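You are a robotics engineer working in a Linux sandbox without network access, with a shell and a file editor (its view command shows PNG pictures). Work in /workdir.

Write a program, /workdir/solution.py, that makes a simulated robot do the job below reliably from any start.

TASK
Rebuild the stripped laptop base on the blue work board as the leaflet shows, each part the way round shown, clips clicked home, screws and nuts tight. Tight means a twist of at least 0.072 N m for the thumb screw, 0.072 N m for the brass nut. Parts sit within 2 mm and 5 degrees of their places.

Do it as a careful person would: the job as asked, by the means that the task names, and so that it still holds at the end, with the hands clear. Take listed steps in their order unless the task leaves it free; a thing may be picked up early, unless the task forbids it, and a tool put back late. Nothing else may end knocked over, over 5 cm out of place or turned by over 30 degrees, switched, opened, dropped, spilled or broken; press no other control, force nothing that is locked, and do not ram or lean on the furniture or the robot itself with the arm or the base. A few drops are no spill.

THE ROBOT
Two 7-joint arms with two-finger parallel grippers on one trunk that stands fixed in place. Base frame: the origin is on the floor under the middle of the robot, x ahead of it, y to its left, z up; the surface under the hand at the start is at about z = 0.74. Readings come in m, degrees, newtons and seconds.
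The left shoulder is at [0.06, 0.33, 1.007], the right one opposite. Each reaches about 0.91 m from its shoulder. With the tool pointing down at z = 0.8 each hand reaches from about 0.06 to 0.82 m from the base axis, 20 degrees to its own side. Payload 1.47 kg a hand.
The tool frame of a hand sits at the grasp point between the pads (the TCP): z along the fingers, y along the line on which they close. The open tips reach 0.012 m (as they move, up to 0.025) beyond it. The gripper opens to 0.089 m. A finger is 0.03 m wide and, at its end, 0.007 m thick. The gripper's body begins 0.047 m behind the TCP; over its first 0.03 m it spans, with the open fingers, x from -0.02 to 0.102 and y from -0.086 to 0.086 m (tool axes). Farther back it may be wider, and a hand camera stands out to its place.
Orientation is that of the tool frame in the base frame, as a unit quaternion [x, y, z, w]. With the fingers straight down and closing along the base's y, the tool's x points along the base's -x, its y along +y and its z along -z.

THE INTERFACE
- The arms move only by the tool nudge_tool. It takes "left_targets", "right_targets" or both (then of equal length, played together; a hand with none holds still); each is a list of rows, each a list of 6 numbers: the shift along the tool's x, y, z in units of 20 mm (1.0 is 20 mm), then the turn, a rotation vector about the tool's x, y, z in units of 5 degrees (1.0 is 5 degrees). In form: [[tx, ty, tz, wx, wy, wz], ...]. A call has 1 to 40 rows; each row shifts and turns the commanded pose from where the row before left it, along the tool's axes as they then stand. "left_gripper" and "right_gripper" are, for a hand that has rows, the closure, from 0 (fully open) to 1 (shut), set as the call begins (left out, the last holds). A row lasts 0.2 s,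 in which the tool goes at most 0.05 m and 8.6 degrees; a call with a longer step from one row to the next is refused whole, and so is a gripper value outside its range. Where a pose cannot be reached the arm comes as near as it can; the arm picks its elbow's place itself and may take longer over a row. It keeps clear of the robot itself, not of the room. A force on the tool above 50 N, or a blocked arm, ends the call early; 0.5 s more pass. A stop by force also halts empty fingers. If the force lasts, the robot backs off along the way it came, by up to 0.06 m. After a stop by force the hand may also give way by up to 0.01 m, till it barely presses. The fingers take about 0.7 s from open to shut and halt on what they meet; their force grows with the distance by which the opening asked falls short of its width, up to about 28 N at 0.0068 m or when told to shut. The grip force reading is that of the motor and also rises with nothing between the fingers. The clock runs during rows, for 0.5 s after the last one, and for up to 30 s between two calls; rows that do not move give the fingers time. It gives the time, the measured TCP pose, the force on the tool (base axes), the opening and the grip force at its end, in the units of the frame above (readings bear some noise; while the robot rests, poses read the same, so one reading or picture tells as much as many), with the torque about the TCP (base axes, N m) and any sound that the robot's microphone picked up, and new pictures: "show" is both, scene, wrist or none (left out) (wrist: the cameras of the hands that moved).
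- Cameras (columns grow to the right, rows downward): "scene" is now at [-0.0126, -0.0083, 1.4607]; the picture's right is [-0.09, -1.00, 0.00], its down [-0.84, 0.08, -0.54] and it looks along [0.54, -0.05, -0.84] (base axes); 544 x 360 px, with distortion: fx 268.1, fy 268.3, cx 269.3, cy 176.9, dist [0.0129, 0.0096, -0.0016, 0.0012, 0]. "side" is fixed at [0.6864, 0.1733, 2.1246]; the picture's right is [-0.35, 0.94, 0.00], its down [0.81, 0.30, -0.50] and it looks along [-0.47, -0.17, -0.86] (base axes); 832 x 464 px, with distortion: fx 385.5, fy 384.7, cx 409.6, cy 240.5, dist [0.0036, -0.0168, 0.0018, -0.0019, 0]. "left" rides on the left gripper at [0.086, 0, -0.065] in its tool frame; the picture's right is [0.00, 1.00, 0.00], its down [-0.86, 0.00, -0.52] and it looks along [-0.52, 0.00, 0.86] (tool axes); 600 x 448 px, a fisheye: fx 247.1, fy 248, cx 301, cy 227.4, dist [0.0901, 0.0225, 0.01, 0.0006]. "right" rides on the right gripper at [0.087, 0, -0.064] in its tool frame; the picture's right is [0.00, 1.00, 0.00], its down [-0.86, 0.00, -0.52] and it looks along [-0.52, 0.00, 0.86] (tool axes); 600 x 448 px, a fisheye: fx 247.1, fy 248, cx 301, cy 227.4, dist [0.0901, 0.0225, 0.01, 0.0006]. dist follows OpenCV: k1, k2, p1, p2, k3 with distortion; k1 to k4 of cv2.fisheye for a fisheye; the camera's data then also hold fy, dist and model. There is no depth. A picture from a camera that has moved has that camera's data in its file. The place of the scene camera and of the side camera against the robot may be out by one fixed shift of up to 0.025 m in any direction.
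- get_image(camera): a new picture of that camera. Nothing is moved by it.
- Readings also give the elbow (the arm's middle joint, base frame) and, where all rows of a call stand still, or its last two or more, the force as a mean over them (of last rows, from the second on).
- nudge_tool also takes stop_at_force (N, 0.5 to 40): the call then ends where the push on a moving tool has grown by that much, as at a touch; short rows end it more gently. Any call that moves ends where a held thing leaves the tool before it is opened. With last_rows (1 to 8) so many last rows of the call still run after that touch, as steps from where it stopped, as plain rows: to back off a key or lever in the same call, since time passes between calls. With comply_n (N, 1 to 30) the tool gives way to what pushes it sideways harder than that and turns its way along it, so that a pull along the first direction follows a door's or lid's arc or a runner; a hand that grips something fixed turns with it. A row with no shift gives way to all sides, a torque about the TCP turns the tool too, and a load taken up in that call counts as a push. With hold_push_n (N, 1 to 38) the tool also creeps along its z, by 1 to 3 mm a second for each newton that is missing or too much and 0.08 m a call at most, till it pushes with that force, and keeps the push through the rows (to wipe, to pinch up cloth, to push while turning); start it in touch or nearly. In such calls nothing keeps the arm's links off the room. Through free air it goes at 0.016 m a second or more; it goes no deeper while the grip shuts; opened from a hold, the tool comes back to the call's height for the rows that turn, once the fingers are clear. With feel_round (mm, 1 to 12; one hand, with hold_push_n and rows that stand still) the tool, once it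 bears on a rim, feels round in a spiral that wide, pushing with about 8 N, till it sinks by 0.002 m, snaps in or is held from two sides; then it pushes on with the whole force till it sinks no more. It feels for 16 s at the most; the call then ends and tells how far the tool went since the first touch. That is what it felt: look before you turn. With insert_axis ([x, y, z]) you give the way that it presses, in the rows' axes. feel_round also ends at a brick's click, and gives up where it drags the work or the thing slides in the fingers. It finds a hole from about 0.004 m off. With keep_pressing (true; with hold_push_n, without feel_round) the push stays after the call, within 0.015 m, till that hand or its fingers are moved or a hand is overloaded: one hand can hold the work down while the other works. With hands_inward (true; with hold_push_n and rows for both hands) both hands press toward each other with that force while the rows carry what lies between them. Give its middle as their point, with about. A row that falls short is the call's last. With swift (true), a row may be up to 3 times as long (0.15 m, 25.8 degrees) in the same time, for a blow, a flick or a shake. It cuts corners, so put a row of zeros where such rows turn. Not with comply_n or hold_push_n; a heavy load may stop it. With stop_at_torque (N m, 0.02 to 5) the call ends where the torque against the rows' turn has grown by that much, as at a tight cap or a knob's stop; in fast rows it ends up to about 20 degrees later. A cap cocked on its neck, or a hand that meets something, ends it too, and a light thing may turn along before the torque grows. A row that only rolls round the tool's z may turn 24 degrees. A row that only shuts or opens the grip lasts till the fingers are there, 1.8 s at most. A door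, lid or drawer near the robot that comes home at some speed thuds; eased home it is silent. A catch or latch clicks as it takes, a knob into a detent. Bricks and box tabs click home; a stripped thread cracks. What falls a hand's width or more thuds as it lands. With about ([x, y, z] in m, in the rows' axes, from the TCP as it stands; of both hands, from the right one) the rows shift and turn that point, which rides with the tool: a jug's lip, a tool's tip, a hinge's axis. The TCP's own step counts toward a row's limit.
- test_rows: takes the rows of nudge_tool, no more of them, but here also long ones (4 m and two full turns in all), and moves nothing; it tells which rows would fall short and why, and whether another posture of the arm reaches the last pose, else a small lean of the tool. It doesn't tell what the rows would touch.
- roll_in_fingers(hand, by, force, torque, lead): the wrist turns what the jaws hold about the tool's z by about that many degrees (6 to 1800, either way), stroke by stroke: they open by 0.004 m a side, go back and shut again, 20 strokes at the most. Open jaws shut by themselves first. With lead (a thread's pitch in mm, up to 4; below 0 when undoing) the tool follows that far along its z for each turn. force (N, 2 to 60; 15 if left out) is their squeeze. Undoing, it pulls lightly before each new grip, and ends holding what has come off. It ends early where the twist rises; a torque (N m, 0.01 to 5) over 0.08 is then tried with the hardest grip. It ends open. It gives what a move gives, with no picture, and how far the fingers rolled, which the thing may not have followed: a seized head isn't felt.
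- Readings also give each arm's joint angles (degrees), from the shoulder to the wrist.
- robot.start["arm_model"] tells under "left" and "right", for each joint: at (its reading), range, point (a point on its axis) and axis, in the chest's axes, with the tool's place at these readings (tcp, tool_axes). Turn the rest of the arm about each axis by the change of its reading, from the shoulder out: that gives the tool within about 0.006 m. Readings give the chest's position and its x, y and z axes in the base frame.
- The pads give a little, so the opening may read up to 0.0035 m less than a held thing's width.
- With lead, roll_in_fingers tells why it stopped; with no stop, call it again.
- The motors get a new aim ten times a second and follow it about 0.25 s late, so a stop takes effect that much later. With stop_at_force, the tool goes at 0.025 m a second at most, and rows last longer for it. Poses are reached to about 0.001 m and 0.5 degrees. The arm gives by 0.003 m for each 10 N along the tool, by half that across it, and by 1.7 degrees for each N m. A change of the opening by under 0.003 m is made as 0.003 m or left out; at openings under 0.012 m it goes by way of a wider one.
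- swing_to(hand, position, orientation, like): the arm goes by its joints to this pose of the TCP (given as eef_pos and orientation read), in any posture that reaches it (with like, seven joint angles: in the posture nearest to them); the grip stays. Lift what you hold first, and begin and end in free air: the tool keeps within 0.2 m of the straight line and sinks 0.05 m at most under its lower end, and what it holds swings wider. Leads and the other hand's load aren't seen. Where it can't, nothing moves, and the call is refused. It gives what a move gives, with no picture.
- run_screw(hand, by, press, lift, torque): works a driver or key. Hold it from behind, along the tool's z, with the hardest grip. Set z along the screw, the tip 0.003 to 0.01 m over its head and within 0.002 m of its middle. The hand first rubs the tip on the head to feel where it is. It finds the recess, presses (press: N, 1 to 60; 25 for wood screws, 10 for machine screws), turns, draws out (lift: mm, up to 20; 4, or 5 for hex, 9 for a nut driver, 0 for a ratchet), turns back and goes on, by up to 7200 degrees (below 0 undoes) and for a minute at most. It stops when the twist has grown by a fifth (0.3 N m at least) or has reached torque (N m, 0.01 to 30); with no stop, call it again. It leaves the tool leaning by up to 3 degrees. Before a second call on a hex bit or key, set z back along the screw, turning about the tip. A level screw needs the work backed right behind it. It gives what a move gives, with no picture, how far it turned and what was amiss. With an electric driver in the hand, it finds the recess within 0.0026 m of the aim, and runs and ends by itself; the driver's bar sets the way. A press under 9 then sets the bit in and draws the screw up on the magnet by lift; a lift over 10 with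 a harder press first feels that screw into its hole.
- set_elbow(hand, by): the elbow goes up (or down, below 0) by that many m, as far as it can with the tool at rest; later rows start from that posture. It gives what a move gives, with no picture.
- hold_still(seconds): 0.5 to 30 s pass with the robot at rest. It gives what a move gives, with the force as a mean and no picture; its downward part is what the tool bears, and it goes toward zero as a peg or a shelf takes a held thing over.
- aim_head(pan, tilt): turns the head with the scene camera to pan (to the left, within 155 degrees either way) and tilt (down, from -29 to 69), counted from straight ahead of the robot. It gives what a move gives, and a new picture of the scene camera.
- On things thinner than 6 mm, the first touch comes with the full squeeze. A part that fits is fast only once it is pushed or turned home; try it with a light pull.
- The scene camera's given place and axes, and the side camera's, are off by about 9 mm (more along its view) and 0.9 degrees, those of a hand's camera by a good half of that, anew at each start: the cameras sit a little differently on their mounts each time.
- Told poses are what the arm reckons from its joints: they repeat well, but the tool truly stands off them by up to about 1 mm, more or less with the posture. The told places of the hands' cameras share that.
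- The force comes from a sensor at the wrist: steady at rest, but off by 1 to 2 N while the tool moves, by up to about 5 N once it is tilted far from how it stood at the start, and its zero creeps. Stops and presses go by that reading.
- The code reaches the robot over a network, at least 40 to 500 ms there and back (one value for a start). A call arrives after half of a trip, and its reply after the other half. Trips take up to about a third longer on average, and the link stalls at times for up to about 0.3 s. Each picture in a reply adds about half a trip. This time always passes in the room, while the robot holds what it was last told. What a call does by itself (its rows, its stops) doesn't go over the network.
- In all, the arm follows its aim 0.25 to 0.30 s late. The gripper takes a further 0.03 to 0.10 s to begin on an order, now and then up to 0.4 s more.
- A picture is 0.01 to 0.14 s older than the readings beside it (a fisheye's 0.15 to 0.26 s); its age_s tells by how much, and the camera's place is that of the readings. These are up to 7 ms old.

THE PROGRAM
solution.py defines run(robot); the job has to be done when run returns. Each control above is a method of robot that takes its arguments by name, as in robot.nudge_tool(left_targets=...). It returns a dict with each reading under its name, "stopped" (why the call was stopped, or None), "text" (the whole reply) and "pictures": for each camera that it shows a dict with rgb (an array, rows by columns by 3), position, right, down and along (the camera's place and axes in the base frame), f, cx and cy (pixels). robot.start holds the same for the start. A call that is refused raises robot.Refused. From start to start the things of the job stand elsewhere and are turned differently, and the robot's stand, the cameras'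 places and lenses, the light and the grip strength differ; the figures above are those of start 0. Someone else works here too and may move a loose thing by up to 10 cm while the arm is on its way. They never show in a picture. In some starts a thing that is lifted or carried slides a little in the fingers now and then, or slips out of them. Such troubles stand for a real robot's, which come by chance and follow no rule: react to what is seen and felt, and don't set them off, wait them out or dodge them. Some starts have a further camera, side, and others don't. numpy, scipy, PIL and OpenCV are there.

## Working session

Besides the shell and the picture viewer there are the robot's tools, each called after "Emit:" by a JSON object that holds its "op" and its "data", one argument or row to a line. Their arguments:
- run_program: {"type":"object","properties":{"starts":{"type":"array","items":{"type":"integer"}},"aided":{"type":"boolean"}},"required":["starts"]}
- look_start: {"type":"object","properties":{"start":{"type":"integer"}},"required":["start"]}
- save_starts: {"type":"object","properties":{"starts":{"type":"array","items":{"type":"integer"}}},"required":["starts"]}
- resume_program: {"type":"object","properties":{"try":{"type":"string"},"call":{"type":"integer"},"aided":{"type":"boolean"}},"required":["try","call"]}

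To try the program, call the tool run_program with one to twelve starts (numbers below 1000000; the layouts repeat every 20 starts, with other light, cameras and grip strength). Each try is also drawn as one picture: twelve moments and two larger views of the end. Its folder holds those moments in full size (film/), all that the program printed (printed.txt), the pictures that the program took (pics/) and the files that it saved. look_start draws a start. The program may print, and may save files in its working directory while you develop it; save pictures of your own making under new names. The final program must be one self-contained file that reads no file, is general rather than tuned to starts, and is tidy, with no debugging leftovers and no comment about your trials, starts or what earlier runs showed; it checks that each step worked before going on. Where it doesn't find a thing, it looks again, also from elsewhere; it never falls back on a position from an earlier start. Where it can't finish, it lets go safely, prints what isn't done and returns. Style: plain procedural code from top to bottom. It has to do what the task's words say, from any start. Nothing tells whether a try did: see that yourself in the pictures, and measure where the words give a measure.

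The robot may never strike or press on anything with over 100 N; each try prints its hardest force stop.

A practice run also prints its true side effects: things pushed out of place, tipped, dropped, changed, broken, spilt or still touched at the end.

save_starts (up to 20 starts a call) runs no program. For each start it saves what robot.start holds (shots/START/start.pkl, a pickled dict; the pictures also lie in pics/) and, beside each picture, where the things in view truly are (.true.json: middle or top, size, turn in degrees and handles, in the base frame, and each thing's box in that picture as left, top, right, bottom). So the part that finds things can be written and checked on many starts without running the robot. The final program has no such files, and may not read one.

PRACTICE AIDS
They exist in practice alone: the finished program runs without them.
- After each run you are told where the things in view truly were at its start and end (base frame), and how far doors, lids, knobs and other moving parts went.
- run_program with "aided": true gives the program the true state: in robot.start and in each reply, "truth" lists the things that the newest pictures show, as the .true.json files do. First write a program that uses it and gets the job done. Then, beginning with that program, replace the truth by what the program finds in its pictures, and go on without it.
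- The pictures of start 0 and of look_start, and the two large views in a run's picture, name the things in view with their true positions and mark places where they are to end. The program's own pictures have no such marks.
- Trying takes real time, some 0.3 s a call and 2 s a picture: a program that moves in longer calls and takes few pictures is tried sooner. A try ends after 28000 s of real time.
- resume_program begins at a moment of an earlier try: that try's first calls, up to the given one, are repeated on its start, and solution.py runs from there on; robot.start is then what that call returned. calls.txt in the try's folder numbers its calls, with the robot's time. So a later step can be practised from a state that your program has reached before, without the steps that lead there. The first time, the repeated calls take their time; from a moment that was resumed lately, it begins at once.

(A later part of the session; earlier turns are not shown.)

```bash
cd /workdir/dev && cat p7_plan.py p8_about.py
```

```text
# ---------------------------------------------------------------- what goes where, and how it is held

# The leaflet's steps: each part, what it is fitted to, and its place there.
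STEPS = [
    ("fan", "base", (68, -104, 1.5)),
    ("speaker", "base", (-90, 100, 0)),
    ("speaker", "base", (-90, -100, 0)),
    ("drive", "base", (-22, 80, 0.8)),
    ("switch card", "base", (35, 85, 4.7)),
    ("port card", "base", (-25, 134, 4.7)),
    ("jack", "base", (36.3, 138.5, 0)),
    ("mainboard", "base", (-18, -58, 7)),
    ("screw", "mainboard", (-46, 80, 1.6)),
    ("screw", "mainboard", (46, -8, 1.6)),
    ("processor", "mainboard", (10, -34, 4.6)),
    ("heat sink", "mainboard", (10, -34, 9)),
    ("nut", "mainboard", (10, -6, 10.6)),
    ("nut", "mainboard", (10, -62, 10.6)),
    ("memory", "mainboard", (24, 38, 4.6)),
    ("memory", "mainboard", (-28, 38, 4.6)),
    ("cell", "mainboard", (-32, -59, 3.6)),
    ("radio card", "mainboard", (-34, -26, 4.6)),
    ("battery", "base", (76, 34, 0)),
]

# How a part is lowered: the height of its guides or pegs over the seat, the force that ends the way down,
# and the greatest height over the seat at which it is let go.
ENTRIES = {
    "fan": (10, 9, 1.5), "speaker": (9, 7, 1.5), "drive": (5, 9, 2.6), "switch card": (6, 7, 1.5), "port card": (6, 7, 1.5),
    "jack": (4.5, 9, 3), "mainboard": (8, 7, 1.8), "screw": (6, 4, 3.2), "processor": (6, 4, 7), "heat sink": (14, 5, 2.6),
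    "nut": (7.5, 4, 4.2), "memory": (3, 6, 1.8), "cell": (4.5, 4, 5), "radio card": (3.5, 4, 3.5), "battery": (7, 9, 2.6),
}

# Grips in the part's frame, the best first: x, y and height of the fingertips, bearing of the closing line, width.
GRIPS = {
    "fan": [(0, 0, 6, 90, 56)],
    "speaker": [(0, y, z, 0, 16) for z in (5.5, 8.5) for y in (0, 7, -7)] + [(0, 0, 9.7, 90, 48)],
    "drive": [(0, 0, 2.5, 90, 54), (0, 0, 4.5, 90, 54)],
    "switch card": [(0, 0, 3.2, 0, 14)],
    "port card": [(0, 4, 2.8, 90, 14)],
    "jack": [(-6, 0, 6, 90, 16), (0, -9, 7.8, 0, 14), (-10, 0, 6, 90, 16)],
    "mainboard": [(10, -34, 9.2, 90, 59)],
    "screw": [(0, 0, 6, 0, 12.3)],
    "processor": [(0, 0, -1, 0, 35)],
    "heat sink": [(1.5, 0, 2, 90, 5.8)],
    "nut": [(0, 0, 4, 0, 12.4)],
    "memory": [(0, y, 0.3, 0, 30) for y in (0, 8, -8)],
    "cell": [(0, 3, -0.3, 0, 20)],
    "radio card": [(0, 0, -0.3, 90, 30)],
    "battery": [(0, y, 9, 0, 48) for y in (0, 15, -15)],
}

# The turns about its upright axis with which a part fits equally well, with room for the fingers.
TURNS = {"speaker": (0, 180), "switch card": (0, 180), "screw": range(0, 360, 30), "nut": range(0, 360, 30)}

# Where the fingertips press a part home: bearing of the closing line, gap, and height of the part's top.
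# The drive is pressed at its edges only.
PRESSES = {
    "fan": (90, 38, 10), "drive": (90, 46, 8), "jack": (0, 0, 13), "processor": (0, 0, 2.7), "memory": (90, 20, 4.2),
    "cell": (90, 0, 3.2), "radio card": (0, 0, 2.9), "battery": (90, 60, 18), "speaker": (90, 30, 13),
}

CLIPPED = ("fan", "drive", "jack", "memory", "cell", "radio card", "battery")

THREADED = ("screw", "nut")

# Parts that are held too lightly to be rubbed about on their seats.
LIGHTLY_HELD = ("processor", "cell", "radio card")

# Parts that may be dragged along under the fingertips.
DRAGGED = ("speaker", "port card", "jack", "screw", "processor", "nut", "memory", "cell", "radio card")

# The parts that lie on pads at first, and how far above the board that keeps them.
RESTS = {"mainboard": 14, "heat sink": 0, "memory": 8, "port card": 8, "switch card": 8, "processor": 8, "radio card": 8, "cell": 8}

# In a hand-over, how far a thing's top stands out of the one hand, and how much of that the other takes.
OFFERED, TAKEN = 5.0, 3.8


def on_board(x, y, z):
    return carry(world["board"]["pose"], [x, y, z])


def host_of(step):
    return next(thing for thing in built() if thing["name"] == step[1])


def seat_of(step):
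    return host_of(step)["pose"] @ shift(*step[2])


def all_but(thing):
    return [other for other in world["things"] if other is not thing]


@functools.cache
def finger_points(width, gap, margin):
    """Points on the space that the fingers sweep as they close from a gap to a width: under their tips, then higher up."""
    xs = np.linspace(-15 - margin, 15 + margin, 13)
    ys = np.linspace(width / 2 + 1, gap / 2 + 7 + margin, 6)
    tip = tip_length(width)
    points = [(x, y, tip) for x in xs for y in ys] + [(x, y, tip - back) for x in xs[[0, -1]] for y in ys for back in (5, 10, 20, 30)]
    return np.array([(x, side * y, z) for x, y, z in points + [(102, 30, -45), (0, 86, -45)] for side in (1, -1)])


def fingertip_points(width, gap):
    return finger_points(width, gap, 0)[:2 * 13 * 6]


def crowding(tool, width, gap, tops):
    """A cost for fingers that would come down on or close to something."""
    cost = 0.0
    for margin, weight in ((0.5, 30), (2.5, 2)):
        points = carry(tool, finger_points(width, gap, margin))
        depths = tops(points) + 0.2 - points[:, 2]
        cost += weight * (np.clip(depths.max(), 0, 1) + np.mean(np.clip(depths, 0, 4)))
    return cost


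def strain(hand, tool):
    """A cost for a pose at or beyond the limits of an arm, near the other arm's shoulder, or with the camera near the leaflet."""
    distance, across = (from_shoulder(whose, tool[:3, 3] - 150 * tool[:3, 2] * [1, 1, 0])[0] for whose in (hand, other_hand(hand)))
    beyond = carry(inverse(world["board"]["pose"]) @ tool, [110, 0, -65])[0] - 200
    twist = abs(wrist_angle(hand, tool) - 180)
    return (2 * max(distance - REACH, 0) + 0.02 * max(distance - 600, 0) + 0.04 * max(230 - distance, 0) + 0.15 * max(220 - across, 0)
            + 5 * max(twist - 168, 0) + 0.06 * max(twist - 140, 0) + max(beyond, 0))


def effort(hand, tool):
    return strain(hand, tool) + abs(wrist_angle(hand, tool) - present_wrist_angle(hand)) / 90


def setbacks(tool, gap):
    """A cost for a grip that is like those that have failed."""
    cost = 0
    for failed, failed_gap in world["failed"]:
        distance = math.dist(tool[:3, 3], failed[:3, 3])
        if distance < 13 and abs(tool[:3, 1] @ failed[:3, 1]) > 0.93:
            cost += 10 if distance < 2.5 and gap > failed_gap - 0.5 else 7
    return cost


def grip_pose(grip, flip):
    """The tool's pose in the frame of the part that it holds."""
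    x, y, tip, bearing, width = grip
    return shift(x, y, tip + tip_length(width - 1)) @ turn("z", bearing + 90 + flip) @ DOWN


def best_turn(name, hand, seat, held, wrist):
    """The cost and the turn of the best way for a hand to bring a part on to its seat."""
    ends = {angle: seat @ turn("z", angle) @ held for angle in TURNS.get(name, (0,))}
    return min((strain(hand, end) + abs(wrist_angle(hand, end) - wrist) / 90, angle) for angle, end in ends.items())


def upright_plans(thing, seat, hand):
    """Ways to take a thing from above: to put it on its seat, or else to move it to where it is better had."""
    name = thing["name"]
    spins = range(0, 360, 30) if name in ROUND else [0]
    for angle, (rank, grip), flip in itertools.product(spins, enumerate(GRIPS[name]), (0, 180)):
        pose, held = thing["pose"] @ turn("z", angle), grip_pose(grip, flip)
        cost = best_turn(name, hand, seat, held, wrist_angle(hand, pose @ held))[0]
        yield {"pose": pose, "held": held, "width": grip[4], "purpose": "put" if cost < 25 else "move", "cost": min(cost, 25) + 0.6 * rank}


def square_axes(thing):
    """The tool's axes, in a thing's frame, for each way to come from above and square to the thing's sides."""
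    down = -laid_flat(thing["name"], thing["pose"])[2, :3]
    on_end = abs(down[2]) > 0.5
    first = frame([0, 0, 0], down, [1, 0, 0] if on_end else [0, 0, -1])
    return [first @ turn("z", angle) for angle in range(0, 360, 30 if on_end and thing["name"] in ROUND else 90)]


def handing_plans(thing):
    """Ways to take an overturned thing so that its top stays free for the other hand; of a thin thing, one end does."""
    name = thing["name"]
    for axes, rise in itertools.product(square_axes(thing), (-1, 0.3, 2.2, OFFERED - 0.8, 8.5)):
        corners = corners_of(SHAPES[name], inverse(axes))
        bottom, height = corners[:, 2].max(), np.ptp(corners[:, 2])
        held, met = (corners[corners[:, 2] < bottom - rise - over] for over in (1.1, -0.3))
        if rise > height * (0.45 if name in ROUND else 0.65) or np.ptp(met[:, 1]) > min(np.ptp(held[:, 1]) + 0.8, FULL_GAP - 4):
            continue
        width, y = np.ptp(held[:, 1]), (held[:, 1].min() + held[:, 1].max()) / 2
        face = held[np.abs(held[:, 1] - y) > width / 2 - 0.5, 0]
        middle, xs = (face.min() + face.max()) / 2, []
        if axes[2, 2] > 0.5 and rise == OFFERED - 0.8:
            xs = [middle]
        elif axes[2, 2] > 0.5 and height < OFFERED:
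            xs = [middle + 17, middle - 17]
        elif axes[2, 0] < -0.5 and np.ptp(corners[:, 0]) > OFFERED + 3:
            xs = [corners[:, 0].min() + OFFERED + 15]
        for x in xs:
            yield {"pose": thing["pose"], "held": axes @ shift(x, y, bottom - rise - tip_length(width - 1)), "width": width,
                   "purpose": "hand over", "cost": abs(rise - min(2.2, height - 4)) / 3}


def pinch(points, x, tip):
    """Fingers close on a thing's points, given in their axes. Returns their gap's middle and width and a cost for a poor hold, or None."""
    held, met = (points[(np.abs(points[:, 0] - x) < 15 + more) & (points[:, 2] < tip + more)] for more in (-0.8, 0.4))
    if len(held) < 4 or not 4 < np.ptp(met[:, 1]) < min(np.ptp(held[:, 1]) + 0.8, FULL_GAP - 4):
        return None
    width, y = np.ptp(held[:, 1]), (held[:, 1].min() + held[:, 1].max()) / 2
    touches = [held[side * (held[:, 1] - y) > width / 2 - 0.4] for side in (1, -1)]
    low, high = np.max([touch.min(0) for touch in touches], 0), np.min([touch.max(0) for touch in touches], 0)
    if low[0] > high[0] + 1 or low[2] > high[2] + 0.3 * width:
        return None
    return y, width, 2 * max(low[2] - tip + 3, 0) + 0.3 * abs(np.clip(0, low[0], high[0])) + 0.15 * abs(x)


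def moving_plans(thing):
    """Ways to take a thing as it lies, just to move it. If it is tilted, the tool may stand more upright than the thing."""
    edges = [edge for solid in SHAPES[thing["name"]] if not solid["printed"] for edge in solid["edges"]]
    rim = np.concatenate([np.linspace(start, end, 2 + int(math.dist(start, end) / 2)) for start, end, *_ in edges])
    down = -thing["pose"][2, :3]
    for square in square_axes(thing):
        for share in (0, 0.5, 1) if square[:3, 2] @ down < 0.99 else (0,):
            axes = frame(skin(thing["name"])[0].mean(0), share * down + (1 - share) * square[:3, 2], square[:3, 0])
            points = carry(inverse(axes), rim)
            for x, rise in itertools.product((0, 6, -6, 10, -10, 13, -13, 17, -17), (-1, 0.3, 1.3, 2.5, 4.2, 6, 7.7, 9.4, 11)):
                tip = points[np.abs(points[:, 0] - x) < 15, 2].max(initial=-99) - rise
                if hold := pinch(points, x, tip):
                    y, width, cost = hold
                    yield {"pose": thing["pose"], "held": axes @ shift(x, y, tip - tip_length(width - 1)), "width": width,
                           "purpose": "move", "cost": 27 + cost + 2 * share + 0.2 * abs(rise - 2)}


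def rate_plan(plan, tops):
    """A plan made complete: with the best opening, and with the fingertips on the ground if they come that near to it."""
    tips = carry(plan["tool"], fingertip_points(plan["width"], plan["width"] + 4))
    sunk = np.percentile(tops(tips) - tips[:, 2], 70)
    grounded = -0.8 < sunk < 2.2
    tool, rated_gaps = shift(0, 0, sunk * grounded) @ plan["tool"], []
    for play_room, extra in ((9, 0), (6, 0.7), (3.5, 2.5)):
        gap = min(plan["width"] + play_room, FULL_GAP)
        crowded = crowding(shift(0, 0, 0.8 * grounded) @ tool, plan["width"], gap, tops)
        rated_gaps.append((plan["cost"] + extra + crowded + setbacks(tool, gap) + 1.5 * max(sunk, 0) * grounded, gap, crowded))
    cost, gap, crowded = min(rated_gaps)
    return {**plan, "tool": tool, "held": inverse(plan["pose"]) @ tool, "cost": cost, "gap": gap, "grounded": grounded, "crowded": crowded > 15}


def plan_grasp(thing, seat, hands):
    """The best way to take a thing, with room for the fingers, or None."""
    name, plans, best = thing["name"], [], None
    others = [] if name in ("heat sink", "mainboard") else [*handing_plans(thing), *moving_plans(thing)]
    for hand in hands:
        onward = min(strain(other_hand(hand), upright(other_hand(hand), seat[:3, 3], 180)), 40) * (name in THREADED)
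        for plan in others + (list(upright_plans(thing, seat, hand)) if tilt_of(thing["pose"]) < 45 else []):
            tool = plan["pose"] @ plan["held"]
            cost = plan["cost"] + effort(hand, tool) + onward * (plan["purpose"] == "hand over")
            plans.append({**plan, "hand": hand, "tool": tool, "cost": cost})
    tops = terrain(all_but(thing), middle_of(name, thing["pose"]) + [[130], [-130]], [0])[0]
    for plan in sorted(plans, key=lambda plan: plan["cost"]):
        if best and plan["cost"] > best["cost"]:
            break
        plan = rate_plan(plan, tops)
        best = plan if best is None or plan["cost"] < best["cost"] else best
    return best


def underside(thing):
    """Points all over the lower surface of a thing as it lies."""
    points, faces, _ = skin(thing["name"])
    return carry(thing["pose"], points[unit(faces) @ thing["pose"][2, :3] < -0.3])


def plan_drag(thing, hand):
    """Where to set the shut fingertips on a thing, and the shift that takes it to more room without climbing over anything."""
    ways = np.array([[length * turn("z", bearing)[:3, 0] for length in range(0, 61, 6)] for bearing in range(0, 360, 15)])

    def depths(points, margin):
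        moved = ways[:, :, None] + np.expand_dims(points, (-3, -4))
        return highest_near(moved, all_but(thing), margin) - moved[..., 2]

    middle, tips, touches = middle_of(thing["name"], thing["pose"]), fingertip_points(-2, 0), []
    for wrist, offset in itertools.product(range(40, 321, 20), (0, 9, -9)):
        tool = upright(hand, middle, wrist) @ shift(offset, 0, 0)
        touches.append(shift(0, 0, heights_under(carry(tool, tips), [thing]).max() - carry(tool, tips)[0, 2]) @ tool)
    sunk = depths(underside(thing), 0).max(-1)
    sunk -= max(sunk[0, 0], 0)
    climbs = np.maximum(sunk - np.minimum.accumulate(np.maximum(sunk, -6), 1) - 1, 0)
    crowds = np.clip(depths(underside(thing), 11) - np.minimum(sunk, 0)[..., None], 0, 5).mean(-1)
    rubs = np.maximum(depths(np.array([carry(tool, tips[::3]) for tool in touches]), 2).max(-1) + 0.5, 0)
    costs = 3 * np.maximum.accumulate(climbs + rubs, -1) + 2 * crowds + 0.02 * np.linalg.norm(ways, axis=-1)
    costs += 0.3 * np.array([effort(hand, tool) + setbacks(tool, 0) for tool in touches])[:, None, None]
    touch, bearing, length = np.unravel_index(costs[..., 2:].argmin(), costs[..., 2:].shape)
    return touches[touch], ways[bearing, length + 2]


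def free_place(thing, hand, seat):
    """A point on the board with room round it for a thing and the fingers, within reach of both hands and near a seat."""
    hulls = [cv2.convexHull(corners_of(solids_of(other), other["pose"])[:, :2].astype(np.float32)) for other in all_but(thing)]
    needed = 35 + max(solid["radius"] + np.linalg.norm(solid["middle"][:2]) for solid in SHAPES[thing["name"]])

    def cost(point):
        room = min(-cv2.pointPolygonTest(hull, tuple(point[:2]), True) for hull in hulls)
        strains = [strain(h, upright(h, point, 180)) for h in HANDS]
        return max(needed - room, 0) + strains[HANDS.index(hand)] + min(sum(strains), 15) + 0.03 * math.dist(point, seat[:3, 3])

    return min((on_board(x, y, -3) for x in range(-165, 91, 15) for y in range(-390, 400, 15)), key=cost)


# ---------------------------------------------------------------- getting about

def within_reach(hand, pose, nearest=230):
    """The pose, moved to where the arm reaches with ease and keeps off the leaflet and the other arm's shoulder."""
    pose = pose.copy()
    pose[0, 3] = min(pose[0, 3], on_board(110, 0, 0)[0])
    for whose, least, most in ((other_hand(hand), 200, np.inf), (hand, nearest, 690)):
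        distance, bearing = from_shoulder(whose, pose[:3, 3])
        pose[:2, 3] += (np.clip(distance, least, most) - distance) * turn("z", bearing)[:2, 0]
    return pose


def overlooking(hand, point, height, wrist=None):
    """A pose from which the hand's camera sees the surroundings of a point."""
    wrist = 180 - 140 * side_of(hand) if wrist is None else wrist
    return within_reach(hand, upright(hand, [*point[:2], level_of_board() + height], wrist) @ shift(-40, 0, 0), 290)


def raised(pose, height):
    return shift(0, 0, max(level_of_board() + height - pose[2, 3], 0)) @ pose


def clear_of_things(pose, gap, room):
    """The pose, raised till the fingertips have some room under them."""
    points = carry(pose, finger_points(0, gap, 5))
    return shift(0, 0, max((heights_under(points, world["things"]) + room - points[:, 2]).max(), 0)) @ pose


def easy_wrist(hand):
    return float(np.clip(present_wrist_angle(hand), 60, 300))


def unwind(hand):
    """Goes up, and brings the arm into an easy posture."""
    move({hand: [raised(tool_pose(hand), 160)]})
    pose = within_reach(hand, upright(hand, tool_pose(hand)[:3, 3], easy_wrist(hand)), 350)
    if not swing(hand, pose):
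        move({hand: [pose]})
        if flipped(hand) or not close(tool_pose(hand), pose, 5, 3):
            any(swing(hand, parking_pose(hand, wrist, 260)) for wrist in (180, 90, 270))


def skimming(pose, thing, plan):
    """Stops on the way to a pose, or to just above it, that keep a held thing low over what lies under it."""
    corners = corners_of(SHAPES[thing["name"]])
    bulk = itertools.product(*[np.linspace(low, high, 2 + int((high - low) / 10)) for low, high in zip(corners.min(0), corners.max(0))])
    load = np.r_[carry(plan["grip"], list(bulk)), finger_points(plan["width"], plan["width"], 0)]
    stops = poses_through(plan["hand"], [pose], 20)
    points = np.array([carry(stop, load) for stop in stops])
    needs = (np.maximum(highest_near(points, all_but(thing), 8), level_of_board() + 9) + 7 - points[..., 2]).max(1)
    apart = np.abs(np.arange(len(stops))[:, None] - np.arange(len(stops)))
    lifts = (needs - 8 * np.maximum(apart - 1, 0)).max(1)
    return [shift(0, 0, max(lift, 0)) @ stop for lift, stop in zip(lifts, stops)]


def overhead(hand, pose, height):
    """Stops that lead up, across and down to a pose."""
    now = aim_of(hand)
    stops = [] if close(shift(0, 0, pose[2, 3] - now[2, 3]) @ now, pose, 15, 15) else [raised(now, height), raised(pose, height)]
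    return [stop for stop, end in zip(stops, (now, pose)) if stop[2, 3] > end[2, 3] + 1] + [pose]


def travel(hand, pose, gap=None, rest=2, height=85, load=None):
    """Goes to a pose, empty or with a load; if the arm's posture is in the way, it takes a better one and tries again."""
    for attempt in range(2):
        if attempt or wound_up(hand) or flipped(hand):
            note("UNWIND", attempt, inverse(pose) @ tool_pose(hand), reading(hand, "joint angles"))
            unwind(hand)
        stops = skimming(pose, *load) if load else overhead(hand, pose, height)
        reply = move({hand: stops}, None if gap is None else {hand: gap}, 25 if load else 45, rest)
        if close(tool_pose(hand), stops[-1], 5, 3) and not flipped(hand) or "left the tool" in reply["text"]:
            break


def parking_pose(hand, wrist, height=150):
    return upright(hand, [400, 520 * side_of(hand), level_of_board() + height], wrist)


def park(hand):
    pose = parking_pose(hand, easy_wrist(hand))
    if math.dist(tool_pose(hand)[:3, 3], pose[:3, 3]) > 60:
        travel(hand, pose, rest=0)


# ---------------------------------------------------------------- learning where everything is

def find_base(views):
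    sightings = [s for view in views for s in find("base", [view], (500, 0), (250, 400), 745, 3)]
    return max((s for s in sightings if s["rating"] > 1.5), key=rating_of, default=None)


def locate_base():
    """Finds the base in the first pictures, or else from higher up and farther back. Tells whether it did."""
    pictures = world["robot"].start["pictures"]
    base = find_base([make_view(hand, pictures[hand]) for hand in HANDS])
    for x, y in ((400, 150), (330, 200), (470, 130)):
        if base is None:
            move({hand: [shift(x, y * side_of(hand), 1040) @ DOWN] for hand in HANDS}, rest=2)
            base = find_base([look(hand) for hand in HANDS])
    if base is not None:
        note("base", base["pose"], base["rating"])
        base.update(pose=laid_flat("base", base["pose"]), fitted=True)
        world.update(base=base, things=[base], board={"name": "board", "pose": base["pose"]})
    return base is not None


def survey_middle(hand):
    views = []
    for x, y in ((-150, 70 * side_of(hand)), (-20, 0)):
        travel(hand, overlooking(hand, on_board(x, y, 0), 145), FULL_GAP)
        views.append(look(hand))
    return views


def survey_ends():
    """Pictures of both ends of the board, taken with both hands at once."""
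    views = []
    for x, y in ((-160, 400), (-160, 240), (-50, 240), (50, 240), (50, 400), (-50, 400)):
        move({hand: [overlooking(hand, on_board(x, y * side_of(hand), 0), 145)] for hand in HANDS}, dict.fromkeys(HANDS, FULL_GAP), rest=1)
        views += [look(hand) for hand in HANDS]
    return views


def calibrate(hand):
    """Looks at the bare base from many sides and touches its floor, to learn how the hand's camera sits.

    Returns two wide views of the base's surroundings, or None if the pictures don't agree."""
    views = survey_middle(hand)
    sightings = find("base", views[-1:], on_board(0, 0, 0)[:2], (30, 30), level_of_board(), 1) or [world["base"]]
    base = fit(SHAPES["base"], laid_flat("base", sightings[0]["pose"]), views, [9, 9, 9, 0.1, 0.1, 2], (12, 6, 3, 2))[0]
    for wrist in (140, 55, -30):
        move({hand: [upright(hand, carry(base, [-20, -55, 60]), 180 - side_of(hand) * wrist)]}, {hand: 0}, rest=2)
        views.append(look(hand))
    mount, base, agreement = solve_mount(views, base)
    note("mount", hand, mount[:3, 3], base, agreement)
    if agreement < 0.3:
        return None
    pose = tool_pose(hand)
    pose[:2, 3] = carry(base, [-20, -55, 0])[:2]
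    advance(hand, pose @ shift(0, 0, 60), 4)
    rise = tool_pose(hand)[2, 3] - tip_length(0) + 0.3 - carry(base, [-20, -55, 0])[2]
    world["mounts"][hand] = shift(0, 0, -rise) @ mount
    world["base"]["pose"] = world["board"]["pose"] = shift(0, 0, rise) @ base
    note("calibrated", hand, rise, world["base"]["pose"])
    travel(hand, parking_pose(hand, 180 - 140 * side_of(hand)), rest=0)
    return [remounted(view, world["mounts"][hand]) for view in views[:2]]


def doubt(name, pose):
    """How much speaks against a sighting: it is off the table or of a known thing, or a small thing would lie in another."""
    middle = middle_of(name, pose)
    x, y, _ = carry(inverse(world["board"]["pose"]), middle)
    if not (-238 < x < 170 and abs(y) < 550):
        return 10
    if any(thing["name"] == name and math.dist(middle_of(name, thing["pose"]), middle) < 10 for thing in world["things"]):
        return 10
    points = middle + [(3, 0, 0), (-3, 0, 0), (0, 3, 0), (0, -3, 0)]
    loose = [thing for thing in world["things"] if thing["name"] not in (name, "support") and not thing.get("fitted")]
    return 1.5 * (name in SMALL and np.any(heights_under(points, loose) > max(middle[2], level_of_board() + 1)))


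def search(name, views, count, centre, extent, heights):
    """The likeliest things of a kind within an extent of a centre, at about one of these heights over the board."""
    sightings = [s for height in heights for s in find(name, views, centre[:2], extent, level_of_board() + height, 2 + 3 * count)]
    for sighting in sightings:
        sighting.update(rating=sighting["rating"] - doubt(name, sighting["pose"]), misses=0, fumbles=0)
    found = []
    for _ in range(count):
        best = max(sightings, key=rating_of, default=None)
        if best and best["rating"] > (0.5 if name in GRIPS else 1.5):
            found.append(best)
            note("found", name, best["pose"], best["rating"])
            for view in views:
                explain([best], view, 300)
            sightings = [s for s in sightings if s is not best and (
                math.dist(middle_of(name, s["pose"]), middle_of(name, best["pose"])) > 3 * SHAPES[name][0]["radius"]
                or suitability(name, s["pose"], best_views(name, s["pose"], views, 3)) > 0.3)]
    return found


def pad_under(thing):
    """The pad that a part lies on at first, and that stays behind as an obstacle."""
    corners = 0.7 * SHAPES[thing["name"]][0]["corners"]
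    low, high = corners.min(0), corners.max(0)
    return {"name": "support", "pose": thing["pose"].copy(), "solids": [box(low[0], high[0], low[1], high[1], -20, -0.5, "pink")]}


def take_stock():
    """Finds the base, calibrates both hand cameras on it, and finds the parts. Tells whether it could."""
    if not locate_base():
        return False
    for hand in HANDS:
        pose = parking_pose(hand, 180 - 140 * side_of(hand), 200)
        if not swing(hand, pose):
            move({hand: [pose]})
    views = []
    for hand in HANDS:
        wide = calibrate(hand) or calibrate(hand)
        if wide is None:
            return False
        views += wide
    views += survey_ends()
    for view in views:
        view.pop("usual", None)
    world["board"]["pose"] = fit(SHAPES["board"], world["board"]["pose"], views, [2, 2, 0.01, 0.01, 0.01, 0.5], (5, 3, 2, 1.5))[0]
    for view in views:
        explain([world["base"]], view, 3000)
    for name in ("mainboard", "battery", "drive", "fan", "heat sink", "foam", "memory", "port card", "switch card",
                 "processor", "radio card", "cell", "speaker", "nut", "jack", "sticker", "screw", "pad"):
        count = max(1, sum(step[0] == name for step in STEPS))
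        found = search(name, views, count, on_board(-45, 0, 0), (190, 510), [RESTS.get(name, 0)])
        world["things"] += found + [pad_under(thing) for thing in found if name in RESTS]
    return True


def account_for(views, sought=None):
    """Marks the known things in the views: all of them, or those near a thing that is sought."""
    known = [other for other in all_but(sought) if other["name"] in SHAPES and (
        sought is None or math.dist(other["pose"][:2, 3], sought["pose"][:2, 3]) < 60 + SHAPES[other["name"]][0]["radius"])]
    for view in views:
        explain(known, view, 15)
    return views


def survey_round(point):
    """Pictures of the surroundings of a point, taken with the nearer hand."""
    hand, views = min(HANDS, key=lambda hand: from_shoulder(hand, point)[0]), []
    park(other_hand(hand))
    for offset in ((-50, -60, 0), (-50, 60, 0), (50, 60, 0), (50, -60, 0)):
        travel(hand, overlooking(hand, point + offset, 125, easy_wrist(hand)), FULL_GAP)
        views.append(look(hand))
    return account_for(views)


def overview(hand):
    """A picture of the base and its surroundings from high above, always from the same place."""
    park(other_hand(hand))
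    travel(hand, within_reach(hand, shift(*on_board(-40, 0, 172)) @ turn("z", 180) @ DOWN), FULL_GAP, 3)
    return look(hand)


def changed_places(name, before, after):
    """Points at which two overviews differ and the later one has a thing's colours, the clearest first."""
    grid = carry(world["board"]["pose"], np.mgrid[-220:150:1.25, -330:330:1.25, 0:1][..., 0].transpose(1, 2, 0))
    grid[..., 2] = highest_near(grid, built(), 2) + 2
    old, new = (cv2.GaussianBlur(sample(view["tones"], project(view, grid)), (0, 0), 0.8) for view in (before, after))
    beyond = np.maximum(new - cv2.dilate(old, np.ones((3, 3))), cv2.erode(old, np.ones((3, 3))) - new).clip(0)
    changes = np.clip(np.linalg.norm(beyond / [0.08, 0.07, 0.04], axis=-1) - 0.7, 0, 1)
    changes *= np.max([likeness(new, colour) for colour in set(skin(name)[2]) - {COLOUR_NAMES.index("any")}], 0)
    changes *= in_sight(after, grid.reshape(-1, 3)).reshape(changes.shape)
    size = np.sort(np.ptp(skin(name)[0], axis=0))
    changes = cv2.GaussianBlur(changes, (0, 0), math.sqrt(size[1] * size[2]) / 4)
    for _ in range(3):
        place = grid.reshape(-1, 3)[changes.argmax()]
        note("change", place, changes.max())
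        if changes.max() > 0.04:
            yield place
        changes[np.linalg.norm(grid - place, axis=-1) < 10 + 0.7 * size[2]] = 0


def look_for(name, point, before):
    """Yields sightings of a missing part: where the overview has changed, round a point, then ever farther off. The weak ones come last."""
    for place in changed_places(name, before, overview(before["camera"])):
        yield {"name": name, "pose": shift(*place - skin(name)[0].mean(0) * [1, 1, 0]), "rating": 2, "misses": 0, "fumbles": 0}
    centres, weak = [on_board(x, y, 0) for x in (-125, 35) for y in (-375, -125, 125, 375)], []
    for centre in [point] + sorted(centres, key=lambda centre: math.dist(centre, point)):
        found = search(name, survey_round(centre), 2, centre, (125, 140), (0, 10))
        weak += [sighting for sighting in found if sighting["rating"] <= 2]
        yield from (sighting for sighting in found if sighting["rating"] > 2)
    yield from sorted(weak, key=rating_of, reverse=True)[:3]
```

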